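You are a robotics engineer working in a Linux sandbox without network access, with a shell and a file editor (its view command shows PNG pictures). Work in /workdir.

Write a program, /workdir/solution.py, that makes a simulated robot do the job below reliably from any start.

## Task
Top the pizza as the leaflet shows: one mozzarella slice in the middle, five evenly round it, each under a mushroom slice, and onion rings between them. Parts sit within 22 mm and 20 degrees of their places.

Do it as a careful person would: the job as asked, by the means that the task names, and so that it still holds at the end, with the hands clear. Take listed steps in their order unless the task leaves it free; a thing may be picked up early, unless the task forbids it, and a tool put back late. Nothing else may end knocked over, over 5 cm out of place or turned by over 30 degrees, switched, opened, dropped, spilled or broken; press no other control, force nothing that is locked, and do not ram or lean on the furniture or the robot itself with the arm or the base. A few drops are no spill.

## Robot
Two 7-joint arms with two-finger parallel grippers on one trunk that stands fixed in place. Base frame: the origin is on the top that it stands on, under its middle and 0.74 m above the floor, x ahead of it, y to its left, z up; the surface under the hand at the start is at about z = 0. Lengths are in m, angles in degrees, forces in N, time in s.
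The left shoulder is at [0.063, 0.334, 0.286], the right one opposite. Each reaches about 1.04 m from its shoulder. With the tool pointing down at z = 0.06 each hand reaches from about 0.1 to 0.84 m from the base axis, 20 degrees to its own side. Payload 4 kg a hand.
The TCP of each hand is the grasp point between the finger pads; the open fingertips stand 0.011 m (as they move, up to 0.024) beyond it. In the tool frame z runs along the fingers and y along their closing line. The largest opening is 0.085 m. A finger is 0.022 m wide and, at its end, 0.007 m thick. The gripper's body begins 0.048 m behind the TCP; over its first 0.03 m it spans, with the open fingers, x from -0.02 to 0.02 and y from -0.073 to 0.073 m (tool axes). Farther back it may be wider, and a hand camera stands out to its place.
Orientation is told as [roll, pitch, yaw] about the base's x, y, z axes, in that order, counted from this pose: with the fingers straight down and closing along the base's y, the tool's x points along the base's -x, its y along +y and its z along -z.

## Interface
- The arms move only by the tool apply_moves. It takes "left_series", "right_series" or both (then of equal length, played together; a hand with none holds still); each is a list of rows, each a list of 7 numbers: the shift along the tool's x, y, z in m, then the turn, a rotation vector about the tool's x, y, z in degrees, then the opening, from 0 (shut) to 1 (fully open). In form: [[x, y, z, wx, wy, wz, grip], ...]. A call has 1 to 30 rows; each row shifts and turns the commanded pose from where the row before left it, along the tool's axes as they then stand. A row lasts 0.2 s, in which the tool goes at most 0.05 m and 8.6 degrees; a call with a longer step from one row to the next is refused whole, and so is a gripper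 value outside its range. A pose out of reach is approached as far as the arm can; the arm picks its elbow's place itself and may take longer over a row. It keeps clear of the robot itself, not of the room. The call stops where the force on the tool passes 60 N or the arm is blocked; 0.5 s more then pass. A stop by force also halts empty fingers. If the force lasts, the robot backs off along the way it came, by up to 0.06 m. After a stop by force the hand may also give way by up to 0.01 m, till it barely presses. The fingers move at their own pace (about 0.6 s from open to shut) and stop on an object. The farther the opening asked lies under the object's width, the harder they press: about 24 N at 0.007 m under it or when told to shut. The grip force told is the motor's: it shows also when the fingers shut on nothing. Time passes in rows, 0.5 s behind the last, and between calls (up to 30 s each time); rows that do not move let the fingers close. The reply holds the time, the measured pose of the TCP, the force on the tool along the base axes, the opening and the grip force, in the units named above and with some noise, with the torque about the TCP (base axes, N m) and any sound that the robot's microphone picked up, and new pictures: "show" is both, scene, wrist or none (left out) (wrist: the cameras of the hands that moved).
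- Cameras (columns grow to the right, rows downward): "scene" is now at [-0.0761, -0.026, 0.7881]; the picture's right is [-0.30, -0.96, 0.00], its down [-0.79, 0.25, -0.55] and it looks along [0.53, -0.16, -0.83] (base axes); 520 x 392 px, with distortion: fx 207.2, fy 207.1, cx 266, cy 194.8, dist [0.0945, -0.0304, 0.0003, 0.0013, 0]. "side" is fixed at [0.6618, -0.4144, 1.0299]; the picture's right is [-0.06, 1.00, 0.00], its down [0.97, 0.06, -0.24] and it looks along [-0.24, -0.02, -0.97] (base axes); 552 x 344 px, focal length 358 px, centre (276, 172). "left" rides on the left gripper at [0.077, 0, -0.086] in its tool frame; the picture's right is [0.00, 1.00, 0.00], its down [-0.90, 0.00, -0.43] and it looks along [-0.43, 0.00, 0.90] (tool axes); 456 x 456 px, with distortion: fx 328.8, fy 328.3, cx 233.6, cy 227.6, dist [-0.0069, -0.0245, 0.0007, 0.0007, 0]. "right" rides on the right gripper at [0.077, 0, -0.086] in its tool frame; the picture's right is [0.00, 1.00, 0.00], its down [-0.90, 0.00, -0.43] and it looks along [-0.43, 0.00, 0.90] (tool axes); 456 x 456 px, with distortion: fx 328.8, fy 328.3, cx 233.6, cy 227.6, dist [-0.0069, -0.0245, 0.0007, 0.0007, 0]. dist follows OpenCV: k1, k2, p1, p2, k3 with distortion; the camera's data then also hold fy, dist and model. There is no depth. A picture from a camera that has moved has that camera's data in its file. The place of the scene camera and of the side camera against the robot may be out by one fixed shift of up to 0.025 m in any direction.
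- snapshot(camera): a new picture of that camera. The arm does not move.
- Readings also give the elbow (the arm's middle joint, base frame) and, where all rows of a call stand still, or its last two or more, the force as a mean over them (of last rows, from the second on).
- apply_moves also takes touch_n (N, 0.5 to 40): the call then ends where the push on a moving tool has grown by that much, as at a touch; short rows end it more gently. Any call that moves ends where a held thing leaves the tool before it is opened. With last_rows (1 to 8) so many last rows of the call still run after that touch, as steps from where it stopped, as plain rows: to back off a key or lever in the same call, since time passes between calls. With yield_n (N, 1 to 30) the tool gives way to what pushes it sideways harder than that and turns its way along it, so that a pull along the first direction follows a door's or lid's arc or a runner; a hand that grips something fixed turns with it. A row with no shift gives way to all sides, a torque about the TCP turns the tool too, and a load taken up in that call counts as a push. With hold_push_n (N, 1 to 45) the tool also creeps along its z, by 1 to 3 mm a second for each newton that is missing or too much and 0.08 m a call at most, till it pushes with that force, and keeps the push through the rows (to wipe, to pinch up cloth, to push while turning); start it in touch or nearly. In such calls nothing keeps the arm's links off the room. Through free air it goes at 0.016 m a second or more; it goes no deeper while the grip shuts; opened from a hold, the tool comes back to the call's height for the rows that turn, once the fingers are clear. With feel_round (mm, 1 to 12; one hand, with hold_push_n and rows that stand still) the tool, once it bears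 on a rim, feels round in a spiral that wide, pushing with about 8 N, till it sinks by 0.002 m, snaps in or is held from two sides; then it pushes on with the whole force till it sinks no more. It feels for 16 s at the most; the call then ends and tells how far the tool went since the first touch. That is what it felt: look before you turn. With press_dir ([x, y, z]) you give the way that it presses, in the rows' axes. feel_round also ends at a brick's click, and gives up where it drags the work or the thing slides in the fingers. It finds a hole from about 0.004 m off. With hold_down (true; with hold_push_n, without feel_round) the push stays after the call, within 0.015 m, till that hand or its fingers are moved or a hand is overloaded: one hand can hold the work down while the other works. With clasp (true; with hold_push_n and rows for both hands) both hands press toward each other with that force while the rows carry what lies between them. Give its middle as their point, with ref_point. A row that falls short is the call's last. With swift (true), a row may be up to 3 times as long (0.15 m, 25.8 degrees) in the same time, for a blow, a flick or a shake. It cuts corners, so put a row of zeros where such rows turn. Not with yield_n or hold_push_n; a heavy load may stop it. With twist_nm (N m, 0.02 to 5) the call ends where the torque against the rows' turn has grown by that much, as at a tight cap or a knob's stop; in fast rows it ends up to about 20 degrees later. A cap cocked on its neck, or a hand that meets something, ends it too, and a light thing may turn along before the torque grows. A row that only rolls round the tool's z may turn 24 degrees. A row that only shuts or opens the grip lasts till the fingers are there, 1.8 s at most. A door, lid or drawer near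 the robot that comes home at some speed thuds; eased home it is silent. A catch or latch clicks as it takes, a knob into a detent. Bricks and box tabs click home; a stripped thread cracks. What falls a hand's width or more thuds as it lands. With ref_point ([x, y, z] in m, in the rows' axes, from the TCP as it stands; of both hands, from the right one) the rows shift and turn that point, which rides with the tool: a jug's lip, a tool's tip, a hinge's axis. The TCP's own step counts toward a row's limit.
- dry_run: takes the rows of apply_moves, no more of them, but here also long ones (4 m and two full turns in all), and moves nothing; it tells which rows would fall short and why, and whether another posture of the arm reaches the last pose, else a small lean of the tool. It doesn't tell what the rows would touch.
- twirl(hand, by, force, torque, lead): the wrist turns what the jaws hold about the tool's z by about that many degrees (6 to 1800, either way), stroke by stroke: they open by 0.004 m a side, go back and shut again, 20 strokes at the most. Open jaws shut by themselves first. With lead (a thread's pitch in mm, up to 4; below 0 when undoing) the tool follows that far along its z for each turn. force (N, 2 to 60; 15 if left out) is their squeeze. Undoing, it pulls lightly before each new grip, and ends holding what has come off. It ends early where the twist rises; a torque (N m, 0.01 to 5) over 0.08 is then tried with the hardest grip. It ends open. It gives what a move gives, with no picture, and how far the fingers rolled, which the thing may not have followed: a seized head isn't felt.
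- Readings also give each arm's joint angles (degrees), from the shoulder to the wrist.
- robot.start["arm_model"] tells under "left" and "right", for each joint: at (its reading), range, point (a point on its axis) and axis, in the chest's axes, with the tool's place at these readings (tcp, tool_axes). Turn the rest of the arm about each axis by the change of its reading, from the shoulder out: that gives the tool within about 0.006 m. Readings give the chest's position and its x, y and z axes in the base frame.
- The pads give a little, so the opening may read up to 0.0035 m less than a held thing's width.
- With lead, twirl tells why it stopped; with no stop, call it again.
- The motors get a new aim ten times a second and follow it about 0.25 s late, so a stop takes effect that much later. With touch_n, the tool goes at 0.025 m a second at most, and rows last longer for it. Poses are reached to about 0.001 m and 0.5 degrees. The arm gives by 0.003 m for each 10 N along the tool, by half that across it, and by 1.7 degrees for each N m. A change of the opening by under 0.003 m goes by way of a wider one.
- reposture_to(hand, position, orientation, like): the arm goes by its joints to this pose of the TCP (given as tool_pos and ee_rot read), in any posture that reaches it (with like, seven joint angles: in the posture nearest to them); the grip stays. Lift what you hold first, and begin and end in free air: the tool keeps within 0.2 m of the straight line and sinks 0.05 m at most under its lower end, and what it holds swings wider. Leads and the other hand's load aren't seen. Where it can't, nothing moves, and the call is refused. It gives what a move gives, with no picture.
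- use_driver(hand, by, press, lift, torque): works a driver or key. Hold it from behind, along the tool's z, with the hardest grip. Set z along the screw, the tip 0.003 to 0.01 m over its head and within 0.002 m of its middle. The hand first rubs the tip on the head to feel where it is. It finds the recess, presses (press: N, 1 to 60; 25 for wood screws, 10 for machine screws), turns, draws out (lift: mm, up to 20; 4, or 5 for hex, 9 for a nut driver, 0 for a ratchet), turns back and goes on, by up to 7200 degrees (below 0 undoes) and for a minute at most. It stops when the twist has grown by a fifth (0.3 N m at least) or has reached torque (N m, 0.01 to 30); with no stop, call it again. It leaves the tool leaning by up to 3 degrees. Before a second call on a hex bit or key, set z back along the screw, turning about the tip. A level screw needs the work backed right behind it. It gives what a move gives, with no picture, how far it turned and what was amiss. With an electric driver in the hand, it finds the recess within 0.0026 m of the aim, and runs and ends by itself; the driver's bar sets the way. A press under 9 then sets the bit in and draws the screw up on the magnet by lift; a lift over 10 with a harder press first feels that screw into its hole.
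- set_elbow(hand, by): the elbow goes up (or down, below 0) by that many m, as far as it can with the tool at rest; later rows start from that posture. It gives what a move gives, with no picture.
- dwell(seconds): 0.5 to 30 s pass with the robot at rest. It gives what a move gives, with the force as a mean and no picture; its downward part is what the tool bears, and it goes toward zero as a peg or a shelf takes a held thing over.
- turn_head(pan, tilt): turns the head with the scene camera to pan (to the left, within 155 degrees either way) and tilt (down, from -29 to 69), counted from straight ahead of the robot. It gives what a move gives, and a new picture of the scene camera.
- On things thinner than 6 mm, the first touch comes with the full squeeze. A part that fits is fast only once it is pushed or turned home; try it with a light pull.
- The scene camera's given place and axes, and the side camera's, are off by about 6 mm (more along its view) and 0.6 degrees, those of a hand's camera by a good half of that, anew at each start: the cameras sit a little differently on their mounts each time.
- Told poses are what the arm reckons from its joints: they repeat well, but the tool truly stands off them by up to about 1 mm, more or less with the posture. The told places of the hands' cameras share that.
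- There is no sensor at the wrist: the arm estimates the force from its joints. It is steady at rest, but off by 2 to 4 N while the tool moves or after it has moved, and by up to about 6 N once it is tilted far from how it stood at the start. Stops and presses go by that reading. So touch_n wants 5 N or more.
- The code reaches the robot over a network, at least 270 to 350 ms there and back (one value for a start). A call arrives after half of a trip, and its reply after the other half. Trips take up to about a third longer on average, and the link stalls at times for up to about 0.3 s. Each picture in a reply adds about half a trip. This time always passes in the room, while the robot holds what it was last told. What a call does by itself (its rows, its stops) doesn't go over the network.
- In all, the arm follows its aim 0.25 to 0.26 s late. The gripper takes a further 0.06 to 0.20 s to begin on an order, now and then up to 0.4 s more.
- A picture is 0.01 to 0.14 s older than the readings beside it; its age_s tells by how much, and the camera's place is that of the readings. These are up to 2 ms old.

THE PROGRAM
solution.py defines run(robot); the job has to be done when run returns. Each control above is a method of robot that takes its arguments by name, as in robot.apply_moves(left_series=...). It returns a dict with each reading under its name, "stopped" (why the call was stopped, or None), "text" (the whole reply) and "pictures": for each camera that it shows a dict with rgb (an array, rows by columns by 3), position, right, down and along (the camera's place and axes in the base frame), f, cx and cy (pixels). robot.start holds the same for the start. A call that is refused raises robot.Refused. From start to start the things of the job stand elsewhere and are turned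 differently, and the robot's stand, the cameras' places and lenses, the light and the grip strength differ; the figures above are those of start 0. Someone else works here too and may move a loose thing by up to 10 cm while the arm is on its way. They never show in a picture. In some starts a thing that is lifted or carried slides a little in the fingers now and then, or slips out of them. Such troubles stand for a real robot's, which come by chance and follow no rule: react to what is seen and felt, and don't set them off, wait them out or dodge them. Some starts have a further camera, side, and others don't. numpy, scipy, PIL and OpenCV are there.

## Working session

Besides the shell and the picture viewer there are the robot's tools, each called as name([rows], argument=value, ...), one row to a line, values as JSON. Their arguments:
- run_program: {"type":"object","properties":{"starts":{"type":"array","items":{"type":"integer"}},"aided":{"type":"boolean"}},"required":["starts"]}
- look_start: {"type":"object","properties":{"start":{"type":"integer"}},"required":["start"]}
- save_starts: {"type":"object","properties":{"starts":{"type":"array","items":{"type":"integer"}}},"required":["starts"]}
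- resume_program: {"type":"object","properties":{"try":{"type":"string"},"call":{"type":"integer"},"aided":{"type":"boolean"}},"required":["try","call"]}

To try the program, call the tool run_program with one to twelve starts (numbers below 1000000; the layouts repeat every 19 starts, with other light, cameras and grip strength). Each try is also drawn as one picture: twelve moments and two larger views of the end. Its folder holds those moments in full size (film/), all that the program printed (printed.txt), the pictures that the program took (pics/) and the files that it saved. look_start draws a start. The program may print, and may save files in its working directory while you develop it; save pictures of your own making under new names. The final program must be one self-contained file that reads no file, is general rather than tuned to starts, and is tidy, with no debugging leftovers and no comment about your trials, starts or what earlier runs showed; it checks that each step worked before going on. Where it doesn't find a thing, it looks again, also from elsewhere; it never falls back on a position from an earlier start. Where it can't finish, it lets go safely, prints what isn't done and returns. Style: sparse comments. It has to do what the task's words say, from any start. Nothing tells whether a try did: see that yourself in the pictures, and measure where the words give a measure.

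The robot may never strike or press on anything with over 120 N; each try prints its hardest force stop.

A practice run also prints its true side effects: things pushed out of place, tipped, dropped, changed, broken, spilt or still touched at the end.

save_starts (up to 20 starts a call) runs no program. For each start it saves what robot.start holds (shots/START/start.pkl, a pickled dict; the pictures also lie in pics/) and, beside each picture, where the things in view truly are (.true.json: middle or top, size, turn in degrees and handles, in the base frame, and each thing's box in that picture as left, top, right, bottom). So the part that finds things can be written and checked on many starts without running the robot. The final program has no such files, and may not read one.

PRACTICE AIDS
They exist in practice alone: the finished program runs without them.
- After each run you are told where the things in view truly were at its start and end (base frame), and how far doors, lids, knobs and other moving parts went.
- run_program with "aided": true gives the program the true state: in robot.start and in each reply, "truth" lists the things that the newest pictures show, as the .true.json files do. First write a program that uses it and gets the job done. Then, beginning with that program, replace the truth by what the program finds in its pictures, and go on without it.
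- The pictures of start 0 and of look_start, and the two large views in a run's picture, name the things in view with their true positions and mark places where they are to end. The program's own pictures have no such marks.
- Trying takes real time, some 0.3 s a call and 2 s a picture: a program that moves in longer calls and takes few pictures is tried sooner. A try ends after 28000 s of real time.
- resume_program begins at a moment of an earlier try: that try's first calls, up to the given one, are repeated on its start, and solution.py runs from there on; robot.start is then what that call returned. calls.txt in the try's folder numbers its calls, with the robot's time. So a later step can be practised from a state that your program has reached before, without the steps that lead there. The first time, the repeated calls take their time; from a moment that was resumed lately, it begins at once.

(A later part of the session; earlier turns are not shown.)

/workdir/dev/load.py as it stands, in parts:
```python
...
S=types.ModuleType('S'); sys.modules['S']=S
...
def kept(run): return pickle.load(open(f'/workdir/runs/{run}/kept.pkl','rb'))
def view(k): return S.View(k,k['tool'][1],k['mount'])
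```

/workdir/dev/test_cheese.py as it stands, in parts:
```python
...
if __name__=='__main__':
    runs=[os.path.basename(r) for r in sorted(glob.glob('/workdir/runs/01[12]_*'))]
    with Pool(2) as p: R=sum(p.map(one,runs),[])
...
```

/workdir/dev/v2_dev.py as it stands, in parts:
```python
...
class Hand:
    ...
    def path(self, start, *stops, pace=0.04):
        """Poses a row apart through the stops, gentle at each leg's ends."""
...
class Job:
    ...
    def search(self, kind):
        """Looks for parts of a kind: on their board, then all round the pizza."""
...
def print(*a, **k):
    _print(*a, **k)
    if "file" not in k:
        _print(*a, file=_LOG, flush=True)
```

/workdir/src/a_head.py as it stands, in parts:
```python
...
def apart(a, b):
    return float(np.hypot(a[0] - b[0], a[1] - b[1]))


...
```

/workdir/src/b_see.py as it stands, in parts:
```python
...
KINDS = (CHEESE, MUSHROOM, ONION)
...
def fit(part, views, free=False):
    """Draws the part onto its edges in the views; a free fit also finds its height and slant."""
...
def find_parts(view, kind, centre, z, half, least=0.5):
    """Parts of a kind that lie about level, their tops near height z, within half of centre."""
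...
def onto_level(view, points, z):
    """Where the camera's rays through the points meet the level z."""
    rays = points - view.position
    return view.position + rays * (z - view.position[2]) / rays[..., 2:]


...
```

```bash
cd /workdir && sed -n 88,330p src/d_job.py
```

```text
    def choose_rest(self, hand):
        """A place to wait, far from the work and reached without touching anything."""
        work = np.array([self.pizza, *self.boards.values()])
        choices = []
        for azimuth in range(-100, 101, 5):
            for radius, z in ((0.30, 0.26), (0.38, 0.26), (0.45, 0.42)):
                pose = hand.eased(hand.upright(at_height(hand.shoulder + radius * unit(azimuth), z), 0.0))
                away = np.linalg.norm(pose.position[:2] - work[:, :2], axis=1).min()
                choices.append((min(away, 0.42) + z / 10 - abs(azimuth) / 4000, pose))
        choices = [pose for _, pose in sorted(choices, key=lambda c: -c[0])]
        for margin in (0.035, 0.015):
            for pose in choices:
                if min(self.room(hand, hand.eased(hand.upright(pose.position, t))) for t in range(-180, 180, 45)) < margin:
                    continue
                way = hand.path(hand.pose, hand.eased(hand.upright(pose.position, hand.pose.twist)), pace=0.08)
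                if min(self.room(hand, p) for p in way) > min(margin, self.room(hand, hand.pose) - 0.005):
                    return pose
        raise Stuck("no room for the %s arm" % hand.side)

    def park(self, hand):
        above = hand.eased(hand.pose.raised(max(0.0, 0.2 - hand.pose.position[2])))
        hand.go(above, hand.eased(hand.upright(hand.rest.position, hand.pose.twist)), hand.rest, pace=0.048)
        hand.lift_elbow()

    def use(self, hand):
        if self.hand is not None and self.hand is not hand:
            self.park(self.hand)
        self.hand = hand

    def route(self, hand, start, goal, over=0.09):
        """Stops that lead an empty hand to the goal, the lowest way that is clear."""
        best = None
        for z, first in ((over, False), (0.18, False), (0.18, True), (0.26, True)):
            ends = [pose.raised(max(0.0, z - pose.position[2])) for pose in (start, goal)]
            ends = [hand.eased(pose) for pose in ends]
            stops = [ends[0]] * int(start.position[2] < z)
            if first:
                middle = (ends[0].position + ends[1].position) / 2 - 0.08 * unit(self.leaflet.facing)
                middle = hand.upright(at_height(middle, z), goal.twist)
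                stops.append(hand.eased(middle))
            stops += [ends[1]] * int(goal.position[2] < z) + [goal]
            gap = self.room_along(hand, hand.path(start, *stops, pace=0.06))
            if best is None or gap > best[0] + 0.003:
                best = gap, stops
            if gap > min(0.02, self.room_along(hand, [start]) - 0.003, self.room_along(hand, [goal]) - 0.003):
                break
        return best

    def travel(self, hand, goal, **options):
        self.use(hand)
        gap, stops = self.route(hand, hand.pose, goal)
        return gap > 0 and hand.can_follow(hand.path(hand.pose, *stops)) and hand.go(*stops, pace=0.048, **options)

    # ------------------------------------------------------------ looking

    def scene_views(self):
        yield View(self.robot.start["pictures"]["scene"])
        for pan in (0, -40, 40, -80, 80):
            yield View(self.robot.turn_head(pan=pan, tilt=58)["pictures"]["scene"])

    def find_workplace(self):
        for view in self.scene_views():
            pizza, share = find_pizza(view, [0.3, 0], 0.7, 0.004)
            if share > 0.45:
                leaflet, likeness = find_leaflet(view, pizza)
                if likeness > 0.05:
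                    self.pizza, self.leaflet, self.phase = pizza, leaflet, leaflet.facing
                    self.find_boards(view)
                    return
        raise Stuck("the pizza and its leaflet were not found")

    def find_boards(self, view):
        """Rough places of the slices of cheese and of the green board."""
        step = 0.003
        points = grid(self.pizza - self.scene_error, 0.018, 0.55, step)
        rise = (points - self.leaflet.foot + self.scene_error) @ unit(self.leaflet.facing) < 0.15
        score = correlate(slopes(view, view.light, points, 0.08), CHEESE.edges, step) * rise
        spots = np.array([points[cell] for cell in peaks(score, max(0.15, 0.7 * score.max()), 0.04 / step, 8)])
        if len(spots):
            near = np.linalg.norm(spots[:, None] - spots, axis=2) < 0.21
            self.boards[CHEESE] = spots[near[near.sum(1).argmax()]].mean(0) + self.scene_error
        red, inside = view.sample(view.red, points)
        green = cv2.morphologyEx(((red < -0.04) & inside).astype(np.uint8), cv2.MORPH_OPEN, np.ones((3, 3)))
        count, labels, stats, _ = cv2.connectedComponentsWithStats(green)
        if count > 1:
            spot = points[labels == 1 + stats[1:, cv2.CC_STAT_AREA].argmax()].mean(0) + self.scene_error
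            self.boards[MUSHROOM] = self.boards[ONION] = spot

    def lookouts(self, spot, distance=LOOK_FROM, avoid=None):
        """Poses whose camera has the spot in the middle of its free view, the handiest first."""
        found = []
        for hand in self.hands:
            now = hand.pose.twist if hand is self.hand else 0.0
            for twist in {float(np.clip(now, -130, 130)), -120.0, -80.0, -40.0, 0.0, 40.0, 80.0, 120.0}:
                if avoid is not None and abs(twist - avoid) < 55:
                    continue
                pose, lean = hand.in_reach(hand.upright(spot + UP * distance, twist), spot)
                if pose is None or apart(pose.position, hand.shoulder) < 0.2:
                    continue
                gap = self.room(hand, pose, self.resting_balls(hand))
                if gap > 0.005:
                    found.append((lean / 8 + max(0, hand.span(pose) - 0.62) * 30 + abs(twist - now) / 150 + 2.5 * (hand is not self.hand)
                                  + max(0, 0.035 - gap) * 100, hand, pose))
        return [choice[1:] for choice in sorted(found, key=lambda choice: choice[0])]

    def look_at(self, spot, distance=LOOK_FROM, aside=False):
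        avoid = self.hand.pose.twist if aside and self.hand else None
        for hand, pose in self.lookouts(spot, distance, avoid)[:4]:
            if self.travel(hand, pose, look=True, opening=max(hand.opening, 0.07)):
                return hand.view()
        return None

    def on_pizza(self, part):
        return apart(part.top, self.pizza) < PAN_R

    def usual_height(self, part):
        if not self.on_pizza(part):
            return BOARD_Z + part.kind.thick
        stacked = part.kind is not CHEESE and any(
            other.kind is CHEESE and apart(other.top, part.top) < 0.022 for other in self.parts)
        return SAUCE_Z + CHEESE.thick * stacked + part.kind.thick

    def covered(self, part):
        return part.kind is CHEESE and any(
            other.kind is not CHEESE and apart(other.top, part.top) < 0.03 for other in self.parts)

    def note(self, view, centre, half):
        """Brings the list of parts up to date with a view; a part is given up only when missed twice."""
        for kind in KINDS:
            seen = []
            for part in find_parts(view, kind, centre, 0.023, half):
                part.top = view.position + (part.top - view.position) * (
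                    (self.usual_height(part) - view.position[2]) / (part.top[2] - view.position[2]))
                part = fit(part, [view])
                if part.score > (0.8 if self.covered(part) else SURE) and not self.on_leaflet(part):
                    seen.append(part)
            for part in self.parts:
                if part.kind is kind and all(apart(part.top, new.top) > 0.02 for new in seen):
                    u, v, inside = view.project(part.top + kind.radius * unit(np.arange(0.0, 360, 90)))
                    in_view = inside.all() and v.max() < 275 and np.abs(part.top - centre)[:2].max() < half
                    if in_view and not self.covered(part):
                        part.misses = 0 if fit(part, [view]).score > 0.6 else part.misses + 1
                        LOG("   MISSED", kind.name, (part.top * 1000).round(), part.misses)  # DEV
                    if part.misses < 2:
                        seen.append(part)
            self.parts = [part for part in self.parts if part.kind is not kind] + seen
            LOG("  ", kind.name, [(*(p.top * 1000).round().astype(int).tolist(), round(p.yaw), round(p.score, 2)) for p in seen if np.abs(p.top - centre)[:2].max() < half])  # DEV

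    def on_leaflet(self, part):
        local = (part.top - self.leaflet.foot) @ turn(UP * self.leaflet.facing)
        return local[0] > 0.02 and abs(local[1]) < LEAFLET_W / 2

    def survey(self, spot, aside=False):
        spot = at_height(spot, 0.02)
        view = self.look_at(spot, LOOK_FROM + 0.02, aside)
        if view is None:
            return
        self.note(view, spot, 0.17)
        near = [part for part in self.parts if apart(part.top, spot) < 0.16]
        if near and not self.hand.calibrated:
            self.calibrate(view, near)

    def calibrate(self, first, parts):
        hand, views = self.hand, [first]
        spot = min((part.top for part in parts), key=lambda top: sum(apart(top, p.top) for p in parts))
        start = hand.pose.twist
        way = -1 if start > 0 else 1
        for by, distance in ((60, 0.11), (130, 0.15)):
            poses = [pose for owner, pose in self.lookouts(spot, distance) if owner is hand]
            if poses and self.travel(hand, min(poses, key=lambda p: abs(p.twist - start - way * by)), look=True):
                views.append(hand.view())
        sightings = [{} for _ in parts]
        for i, view in enumerate(views):
            for kind in {part.kind for part in parts}:
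                for new in find_parts(view, kind, spot, BOARD_Z + kind.thick, 0.16, 0.85):
                    for seen, part in zip(sightings, parts):
                        if part.kind is kind and not self.on_pizza(part) and apart(part.top, new.top) < 0.02:
                            seen[i] = new.top
        sightings = [seen for seen in sightings if len(seen) > 1]
        if len(sightings) >= 2:
            hand.calibrate(views, sightings)
        for view in views:
            view.position, view.axes = view.pose(hand.mount)
        self.note(first, at_height(spot, 0.02), 0.2)

    def check_pizza(self, aside=False):
        """Looks at the pizza from above and follows it if it has been moved."""
        spots = [self.pizza]
        for attempt in range(7):
            spot = spots[-1]
            view = self.look_at(spot, LOOK_FROM + 0.03 * min(attempt, 3), aside or attempt > 3)
            if view is not None:
                centre, share = find_pizza(view, spot, 0.16)
                LOG("pizza", (centre * 1000).round(1), "share %.2f" % share)  # DEV
                if share > 0.5 and apart(centre, spot) < 0.03:
                    self.follow_pizza(centre)
                    self.note(view, centre, PAN_R)
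                    if attempt > 4 or not any(part.misses for part in filter(self.on_pizza, self.parts)):
                        return
                    aside = True
                if share > 0.2:
                    spots.append(centre)
                    continue
            scene = View(self.robot.snapshot(camera="scene")["pictures"]["scene"])
            centre, share = find_pizza(scene, self.pizza, 0.35, 0.004)
            if share > 0.3:
                spots.append(centre + self.scene_error)
        raise Stuck("the pizza was lost from sight")

    def follow_pizza(self, centre):
        if apart(centre, self.pizza) > 0.008:
            for part in filter(self.on_pizza, self.parts):
                part.top = part.top + centre - self.pizza
        self.pizza = centre

    def pizza_unmoved(self, view):
        offset, clear = sauce_edge(view, self.pizza, 0.02)
        near = clear & (np.abs(offset) < 0.008)
        LOG("   sauce edge", int(near.sum()), "of", int(clear.sum()))  # DEV
        return near.sum() >= max(14, 0.7 * clear.sum())

    # ------------------------------------------------------------ planning

    def target(self, slot):
        top = self.pizza + slot.radius * unit(self.phase + slot.angle)
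        return Part(slot.kind, at_height(top, slot.support + slot.kind.thick), turn(UP * (self.phase + slot.yaw)))

    def filling(self, slot):
        goal = self.target(slot)
        for part in self.parts:
            if (part.kind is slot.kind and apart(part.top, goal.top) < 0.011 and abs(part.top[2] - goal.top[2]) < 0.005
                    and (slot.kind is not MUSHROOM or abs(wrap(part.yaw - goal.yaw)) < 10)):
                return part
        return None

    def open_slots(self):
        empty = [slot for slot in SLOTS if self.filling(slot) is None]
        return [slot for slot in empty if slot.step == empty[0].step]

    def loose(self, kind):
        placed = [self.filling(slot) for slot in SLOTS]
        return [part for part in self.parts if part.kind is kind and part not in placed]
```

```bash
cd /workdir && ls dev runs | head -80 && cat dev/load.py dev/drops.py dev/test_strays.py dev/sheet.py && cat src/x_drops.py
```

```text
dev:
check.py
drops.py
geo.py
inhand.py
leaf.py
lib0.py
load.py
m.jpg
m.png
m0.jpg
m12.jpg
m16.jpg
m4.jpg
m8.jpg
mont.py
mont2.py
sheet.py
show_strays.py
t1.py
t2.py
t3.py
test_cheese.py
test_parts.py
test_plan.py
test_scene.py
test_strays.py
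v2_dev.py

runs:
002_start6
003_start6
004_start6
005_start6
006_start0
007_start0
007_start5
008_start11
008_start3
008_start5
009_start6
010_start6
011_start13
011_start6
012_start0
012_start1
012_start2
012_start3
012_start4
012_start5
012_start7
012_start8
013_start1
013_start10
013_start3
013_start8
import sys,pickle,numpy as np,cv2,types
S=types.ModuleType('S'); sys.modules['S']=S
exec(''.join(open(f'/workdir/src/{n}.py').read() for n in ('a_head','b_see','c_hand','d_job')),S.__dict__)
S.LOG=lambda *a:None; S.KEEP=lambda *a:None
def kept(run): return pickle.load(open(f'/workdir/runs/{run}/kept.pkl','rb'))
def view(k): return S.View(k,k['tool'][1],k['mount'])
import sys,re,ast; sys.path.insert(0,'/workdir/dev')
from load import *
def samples():
    out=[]
    for run in ('013_start1','013_start3','013_start8','013_start10'):
        K=kept(run); cur=None
        for line in open(f'/workdir/runs/{run}/log.txt'):
            if line.startswith('DROP'):
                m=re.match(r'DROP (\w+ \w+) (\w+) (.*)',line); cur=dict(run=run,kind=m[1],mode=m[2],spot=np.array(ast.literal_eval(m[3])),pics=[],ids=[])
            elif line.startswith('PIC') and cur: i=int(line.split()[1]); cur['pics'].append(K[i]); cur['ids'].append(i)
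            elif line.startswith('AIM'):
                cur['aim']=np.array(ast.literal_eval(line[4:])); T=[]
                for k in cur['pics']:
                    for t in (k['truth'] if isinstance(k['truth'],list) else k['truth']['things']):
                        if not any(np.allclose(t['centre'],u['centre'],atol=.003) for u in T): T.append(t)
                cur['all']=T
                c=[t for t in T if t['name']==cur['kind']]
                cur['true']=min(c,key=lambda t:S.apart(t['centre'],cur['spot'])) if c else None
                if cur['true'] and S.apart(cur['true']['centre'],cur['spot'])>.03: cur['true']=None
                out.append(cur); cur=None
    return out
if __name__=='__main__':
    from PIL import Image
    D=samples(); tiles=[]
    for n,d in enumerate(D):
        print(n,d['run'],d['kind'][:4],d['mode'],len(d['pics']),d['true'] and (d['true']['centre'],d['true']['tilt']))
        for k in (d['pics']+d['pics'])[:2]:
            v=view(k); u,w,_=v.project(np.array(d['true']['centre'] if d['true'] else S.at_height(d['spot'],.02)))
            t=cv2.getRectSubPix(np.ascontiguousarray(k['rgb']),(130,130),(float(u),float(w))); cv2.putText(t,str(n),(2,14),0,0.5,(0,255,255),1); tiles.append(t)
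    while len(tiles)%12: tiles.append(tiles[0]*0)
    Image.fromarray(np.vstack([np.hstack(tiles[i:i+12]) for i in range(0,len(tiles),12)])).save('/tmp/sheet.png')
import sys,time; sys.path.insert(0,'/workdir/dev')
from drops import *
from multiprocessing import Pool
cv2.setNumThreads(1)
D=samples()
def one(n):
    d=D[n]; kind=[k for k in S.KINDS if k.name==d['kind']][0]; V=[view(k) for k in d['pics']]
    t0=time.time(); P=S.find_strays(V,kind,d['aim'],.09); t=time.time()-t0
    T=[t for t in d['all'] if t['name']==d['kind']]
    out='%2d %s %.1fs '%(n,d['kind'][:4],t); other=[]; false=[]; hit=None
    for p in P:
        c=p.top-p.axes[:,2]*kind.thick/2
        m=min(T,key=lambda t:np.linalg.norm(c-t['centre'])) if T else None
        ok=m and np.linalg.norm(c-m['centre'])<.008
        if ok and m is d['true'] and hit is None: hit='HIT %.2f err %s tilt %.0f/%d '%(p.score,((c-m['centre'])*1000).round().astype(int),p.tilt,m['tilt'])
        elif ok: other.append('%.2f'%p.score)
        elif S.apart(c,d['spot'])<.02 and d['true'] is None and hit is None: hit='(untold) %.2f z %.0f tilt %.0f '%(p.score,c[2]*1000,p.tilt)
        else: false.append('%.2f'%p.score)
    return out+(hit or 'NONE ')+'| others '+' '.join(other)+' | false '+' '.join(false[:3])
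if __name__=='__main__':
    with Pool(2) as p:
        for l in p.imap(one,[n for n in range(len(D)) if len(sys.argv)<2 or D[n]["kind"].startswith(sys.argv[1])]): print(l)
import sys,pickle,numpy as np,cv2
from PIL import Image
run=sys.argv[1]; ids=[int(a) for a in sys.argv[2:]]
K=pickle.load(open(f'/workdir/runs/{run}/kept.pkl','rb'))
ims=[]
for i in ids:
    im=np.ascontiguousarray(K[i]['rgb']).copy()
    im=cv2.resize(im,(456,456)) if im.shape[:2]!=(456,456) else im
    cv2.putText(im,str(i),(5,20),0,0.7,(0,255,255),2); ims.append(im)
n=3
while len(ims)%n: ims.append(ims[0]*0)
Image.fromarray(np.vstack([np.hstack(ims[i:i+n]) for i in range(0,len(ims),n)])).save('/tmp/sheet.png')


def run(robot):
    job = Job(robot)
    rng = np.random.default_rng(int(abs(robot.start["left_tool_pos"][0]) * 1e4))
    try:
        job.find_workplace()
        for hand in job.hands:
            hand.rest = job.choose_rest(hand)
        for hand in job.hands:
            hand.lift_elbow(); job.park(hand)
        job.survey(job.boards[CHEESE]); job.check_pizza()
        normal = {CHEESE: 3, MUSHROOM: 1, ONION: 0}
        slots = {CHEESE: [SLOTS[0], SLOTS[2], SLOTS[5]], MUSHROOM: [SLOTS[10]], ONION: []}
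        angles = list(rng.permutation(np.arange(30, 340, 32)))
        for kind in KINDS:
            if kind is not CHEESE:
                job.survey(job.boards[kind])
            todo = [p for p in job.parts if p.kind is kind and apart(p.top, job.boards[kind]) < 0.15 and apart(p.top, job.pizza) > 0.2]
            for n in range(len(todo)):
                if n < normal[kind]:
                    plan = job.choose(todo, [slots[kind][n]])
                    todo.remove(plan.part)
                    if job.pick(plan):
                        job.place(plan)
                    continue
                mode = ["rim", "over", "edge", "rim", "over"][(n - normal[kind]) % 5]
                if mode == "rim":
                    spot = job.pizza + rng.uniform(0.125, 0.17) * unit(job.phase + np.clip(angles.pop(), 55, 305))
                elif mode == "over":
                    on = [p for p in job.parts if job.on_pizza(p) and apart(p.top, job.pizza) < 0.1]
                    spot = on[rng.integers(len(on))].top + rng.uniform(0.018, 0.036) * unit(rng.uniform(0, 360))
                else:
                    side = 1 if kind is CHEESE else -1
                    spot = job.pizza + rng.uniform(0.16, 0.19) * unit(job.phase + 90 * side) + rng.uniform(-0.1, 0.08) * unit(job.phase)
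                slot = Slot(9, kind, apart(spot, job.pizza), bearing(spot - job.pizza) - job.phase, rng.uniform(0, 360), 0.02)
                plan = job.choose(todo, [slot])
                if plan is None:
                    continue
                todo.remove(plan.part)
                if not job.pick(plan):
                    continue
                hand = plan.hand
                hand.go(*job.carry_stops(hand, hand.pose, plan.place, job.held), pace=0.04)
                hand.set_fingers(0.07)
                LOG("DROP", kind.name, mode, spot.round(3).tolist())
                aim = at_height(spot + rng.uniform(0, 0.03) * unit(rng.uniform(0, 360)), 0.02)
                job.look_at(aim, 0.17)
                twist = job.hand.pose.twist
                poses = [p for h, p in job.lookouts(aim, 0.17) if h is job.hand and abs(p.twist - twist) > 95]
                if poses and job.travel(job.hand, poses[0], look=True):
                    job.hand.view()
                LOG("AIM", aim.round(3).tolist())
                job.hand.lift_elbow()
    finally:
        FINISH(job)
```

```bash
cd /workdir && ls runs/012_start0 && grep -h "refind\|no longer\|slipped" runs/01[12]_*/log.txt | head -20; python3 - <<'E'
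import sys; sys.path.insert(0,'dev')
from load import *
import glob,os
for r in sorted(glob.glob('runs/01[12]_*')):
    K=kept(os.path.basename(r)); out=[]
    for k in K:
        T=k['truth'] if isinstance(k['truth'],list) else k['truth']['things']
        for t in T:
            if 'pizza' in t['name']:
                s={a:b for a,b in t.items() if a in('centre','top','yaw','turn')}
                if not out or out[-1]!=s: out.append(s)
    print(r,out[0],out[-1],len(out))
print([t for t in T if 'mush' in t['name']][0])
E
grep -h "hover" runs/01[12]_*/log.txt | python3 -c "
import sys,re,numpy as np
R=[]
for l in sys.stdin:
    m=re.search(r'\[(.*)\].*score ([\d.]+) free dz (\S+) tilt (\S+)',l)
    v=np.array(m[1].split(),float); R.append((np.hypot(*v[:2]),float(m[2]),float(m[3]),float(m[4])))
R=np.array(R); print(len(R)); print(np.percentile(R,[0,5,50,95,99,100],axis=0).round(2))"
```

```text
calls.txt
film
film.png
kept.pkl
log.txt
pics
printed.txt
solution.py
the onion ring is no longer where it was
the mozzarella slice slipped out of the fingers
the mozzarella slice is no longer where it was
the mozzarella slice slipped out of the fingers
the mozzarella slice slipped out of the fingers
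runs/011_start13 {'centre': [0.336, -0.249, 0.008], 'yaw': -46.0} {'centre': [0.336, -0.249, 0.008], 'yaw': -46.0} 1
runs/011_start6 {'centre': [0.354, 0.031, 0.008], 'yaw': -93.0} {'centre': [0.354, 0.031, 0.008], 'yaw': -93.0} 1
runs/012_start0 {'centre': [0.487, -0.336, 0.008], 'yaw': -43.0} {'centre': [0.487, -0.336, 0.008], 'yaw': -43.0} 1
runs/012_start1 {'centre': [0.346, 0.039, 0.008], 'yaw': -88.0} {'centre': [0.346, 0.039, 0.008], 'yaw': -88.0} 1
runs/012_start2 {'centre': [0.365, 0.029, 0.008], 'yaw': -89.0} {'centre': [0.365, 0.029, 0.008], 'yaw': -89.0} 1
runs/012_start3 {'centre': [0.399, -0.246, 0.008], 'yaw': -45.0} {'centre': [0.399, -0.246, 0.008], 'yaw': -45.0} 1
runs/012_start4 {'centre': [0.417, -0.247, 0.008], 'yaw': -45.0} {'centre': [0.417, -0.247, 0.008], 'yaw': -45.0} 1
runs/012_start5 {'centre': [0.443, -0.231, 0.008], 'yaw': -46.0} {'centre': [0.443, -0.231, 0.008], 'yaw': -46.0} 1
runs/012_start7 {'centre': [0.341, 0.032, 0.008], 'yaw': -90.0} {'centre': [0.341, 0.032, 0.008], 'yaw': -90.0} 1
runs/012_start8 {'centre': [0.354, 0.032, 0.008], 'yaw': -88.0} {'centre': [0.354, 0.032, 0.008], 'yaw': -88.0} 1
{'name': 'mushroom slice', 'centre': [0.293, -0.012, 0.024], 'size': [0.045, 0.039, 0.009], 'yaw': 125.0, 'tilt': 0, 'foot_top_z': [0.02, 0.029]}
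165
[[ 0.    0.66 -4.7   0.1 ]
 [ 0.22  0.87 -2.2   0.2 ]
 [ 0.92  0.94  0.6   1.  ]
 [ 2.37  0.95  3.3   4.2 ]
 [ 3.71  0.95  5.01  8.74]
 [ 5.42  0.96  5.7   9.1 ]]
```

View /workdir/start0/pics/000_side.png

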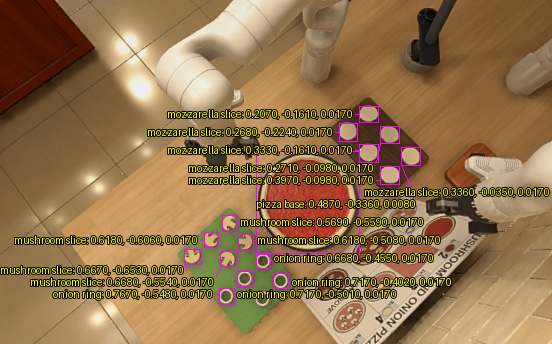

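```bash
cd /workdir && python3 - <<'E'
import sys; sys.path.insert(0,'dev')
from load import *
import glob,os
for r in sorted(glob.glob('runs/00*')+glob.glob('runs/010*')+glob.glob('runs/013*')):
    if not os.path.exists(r+'/kept.pkl'): print(r,os.listdir(r)); continue
    K=kept(os.path.basename(r)); out=[]
    for k in K:
        if not isinstance(k,dict) or not k.get('truth'): continue
        T=k['truth'] if isinstance(k['truth'],list) else k['truth']['things']
        for t in T:
            if 'pizza' in t['name']:
                s=(t['centre'],t['yaw'])
                if not out or out[-1]!=s: out.append(s)
    print(r,out)
E
grep -l "" runs/*/printed.txt | head -3; tail -n 12 runs/012_start0/printed.txt
```

```text
runs/002_start6 ['pics']
runs/003_start6 ['film', 'calls.txt', 'solution.py', 'pics.pkl', 'printed.txt', 'pics', 'film.png']
runs/004_start6 ['film', 'calls.txt', 'solution.py', 'pics.pkl', 'printed.txt', 'pics', 'film.png']
runs/005_start6 ['film', 'calls.txt', 'solution.py', 'pics.pkl', 'printed.txt', 'pics', 'film.png']
runs/006_start0 ['film', 'calls.txt', 'solution.py', 'pics.pkl', 'printed.txt', 'pics', 'film.png']
runs/007_start0 ['film', 'calls.txt', 'solution.py', 'pics.pkl', 'printed.txt', 'pics', 'film.png']
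runs/007_start5 ['film', 'calls.txt', 'solution.py', 'pics.pkl', 'printed.txt', 'pics', 'film.png']
runs/008_start11 ['film', 'calls.txt', 'solution.py', 'printed.txt', 'pics', 'film.png']
runs/008_start3 ['film', 'calls.txt', 'solution.py', 'printed.txt', 'pics', 'film.png']
runs/008_start5 ['film', 'calls.txt', 'solution.py', 'printed.txt', 'pics', 'film.png']
runs/009_start6 ['film', 'calls.txt', 'solution.py', 'pics.pkl', 'printed.txt', 'pics', 'film.png']
runs/010_start6 []
runs/013_start1 [([0.346, 0.039, 0.008], -88.0)]
runs/013_start10 [([0.4, -0.176, 0.008], -45.0)]
runs/013_start3 [([0.399, -0.246, 0.008], -45.0)]
runs/013_start8 [([0.354, 0.032, 0.008], -88.0)]
runs/003_start6/printed.txt
runs/004_start6/printed.txt
runs/005_start6/printed.txt
The pizza is topped.
```

```bash
cd /workdir && cat > dev/test_hover.py <<'E'
import sys,glob,os; sys.path.insert(0,'/workdir/dev')
from load import *
from multiprocessing import Pool
cv2.setNumThreads(1)
def one(r):
    K=kept(os.path.basename(r)); R=[]; last=None; kind=None
    for line in open(r+'/log.txt'):
        if line.startswith('PIC'): last=int(line.split()[1])
        elif line.startswith('PLAN'): kind=[k for k in S.KINDS if k.name in line][0]
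        elif line.startswith('   hover'):
            k=K[last]; v=view(k); T=k['truth'] if isinstance(k['truth'],list) else k['truth']['things']
            T=[t for t in T if t['name']==kind.name and S.apart(t['centre'],k['tool'][0])<.02]
            if not T: continue
            top=np.array(T[0]['centre'])+S.UP*kind.thick/2; row=[S.KINDS.index(kind)]
            for dz in (0,.012):
                p=S.find_parts(v,kind,S.onto_level(v,top,top[2]+dz),top[2]+dz,.02,0.2)
                if not p: row+=[0,99,0,0]; continue
                p=max(p,key=lambda p:p.score); f=S.fit(p,[v],free=True)
                row+=[p.score,1000*(f.top[2]-p.top[2]),f.tilt,f.score]
            R.append(row)
    return R
if __name__=='__main__':
    with Pool(2) as p: R=np.array(sum(p.map(one,sorted(glob.glob('/workdir/runs/01[12]_*'))),[]))
    np.set_printoptions(suppress=True,linewidth=150)
    for i in range(3): print(S.KINDS[i].name,(R[:,0]==i).sum()); print(np.percentile(R[R[:,0]==i,1:],[0,5,50,95,100],axis=0).round(2))
E
python3 dev/test_hover.py
```

```text
mozzarella slice 64
[[  0.78  -3.59   0.1    0.91   0.2  -19.15   1.62   0.22]
 [  0.81  -2.26   0.2    0.93   0.24 -16.     2.39   0.36]
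 [  0.94   0.33   2.99   0.94   0.4   -7.59   7.43   0.93]
 [  0.95   4.61   6.32   0.95   0.52   6.25  17.88   0.95]
 [  0.96   6.61   7.36   0.96   0.56  17.02  24.43   0.96]]
mushroom slice 51
[[  0.89  -1.42   0.15   0.87   0.37 -12.79   0.4    0.38]
 [  0.92  -0.94   0.26   0.92   0.38 -11.55   0.59   0.57]
 [  0.93   1.8    0.84   0.94   0.45  -7.46   5.15   0.87]
 [  0.94   3.24   2.28   0.94   0.6    6.51  14.57   0.94]
 [  0.94   4.7    9.34   0.94   0.62  17.25  21.34   0.94]]
onion ring 40
[[  0.9   -2.42   0.03   0.84   0.   -13.57   0.     0.  ]
 [  0.93  -1.61   0.14   0.87   0.   -12.6    0.     0.  ]
 [  0.95   0.74   0.63   0.95   0.3   -9.96   0.42   0.91]
 [  0.95   2.36   3.95   0.96   0.59  99.     4.37   0.95]
 [  0.96   3.1    4.32   0.96   0.64  99.     4.67   0.95]]
```

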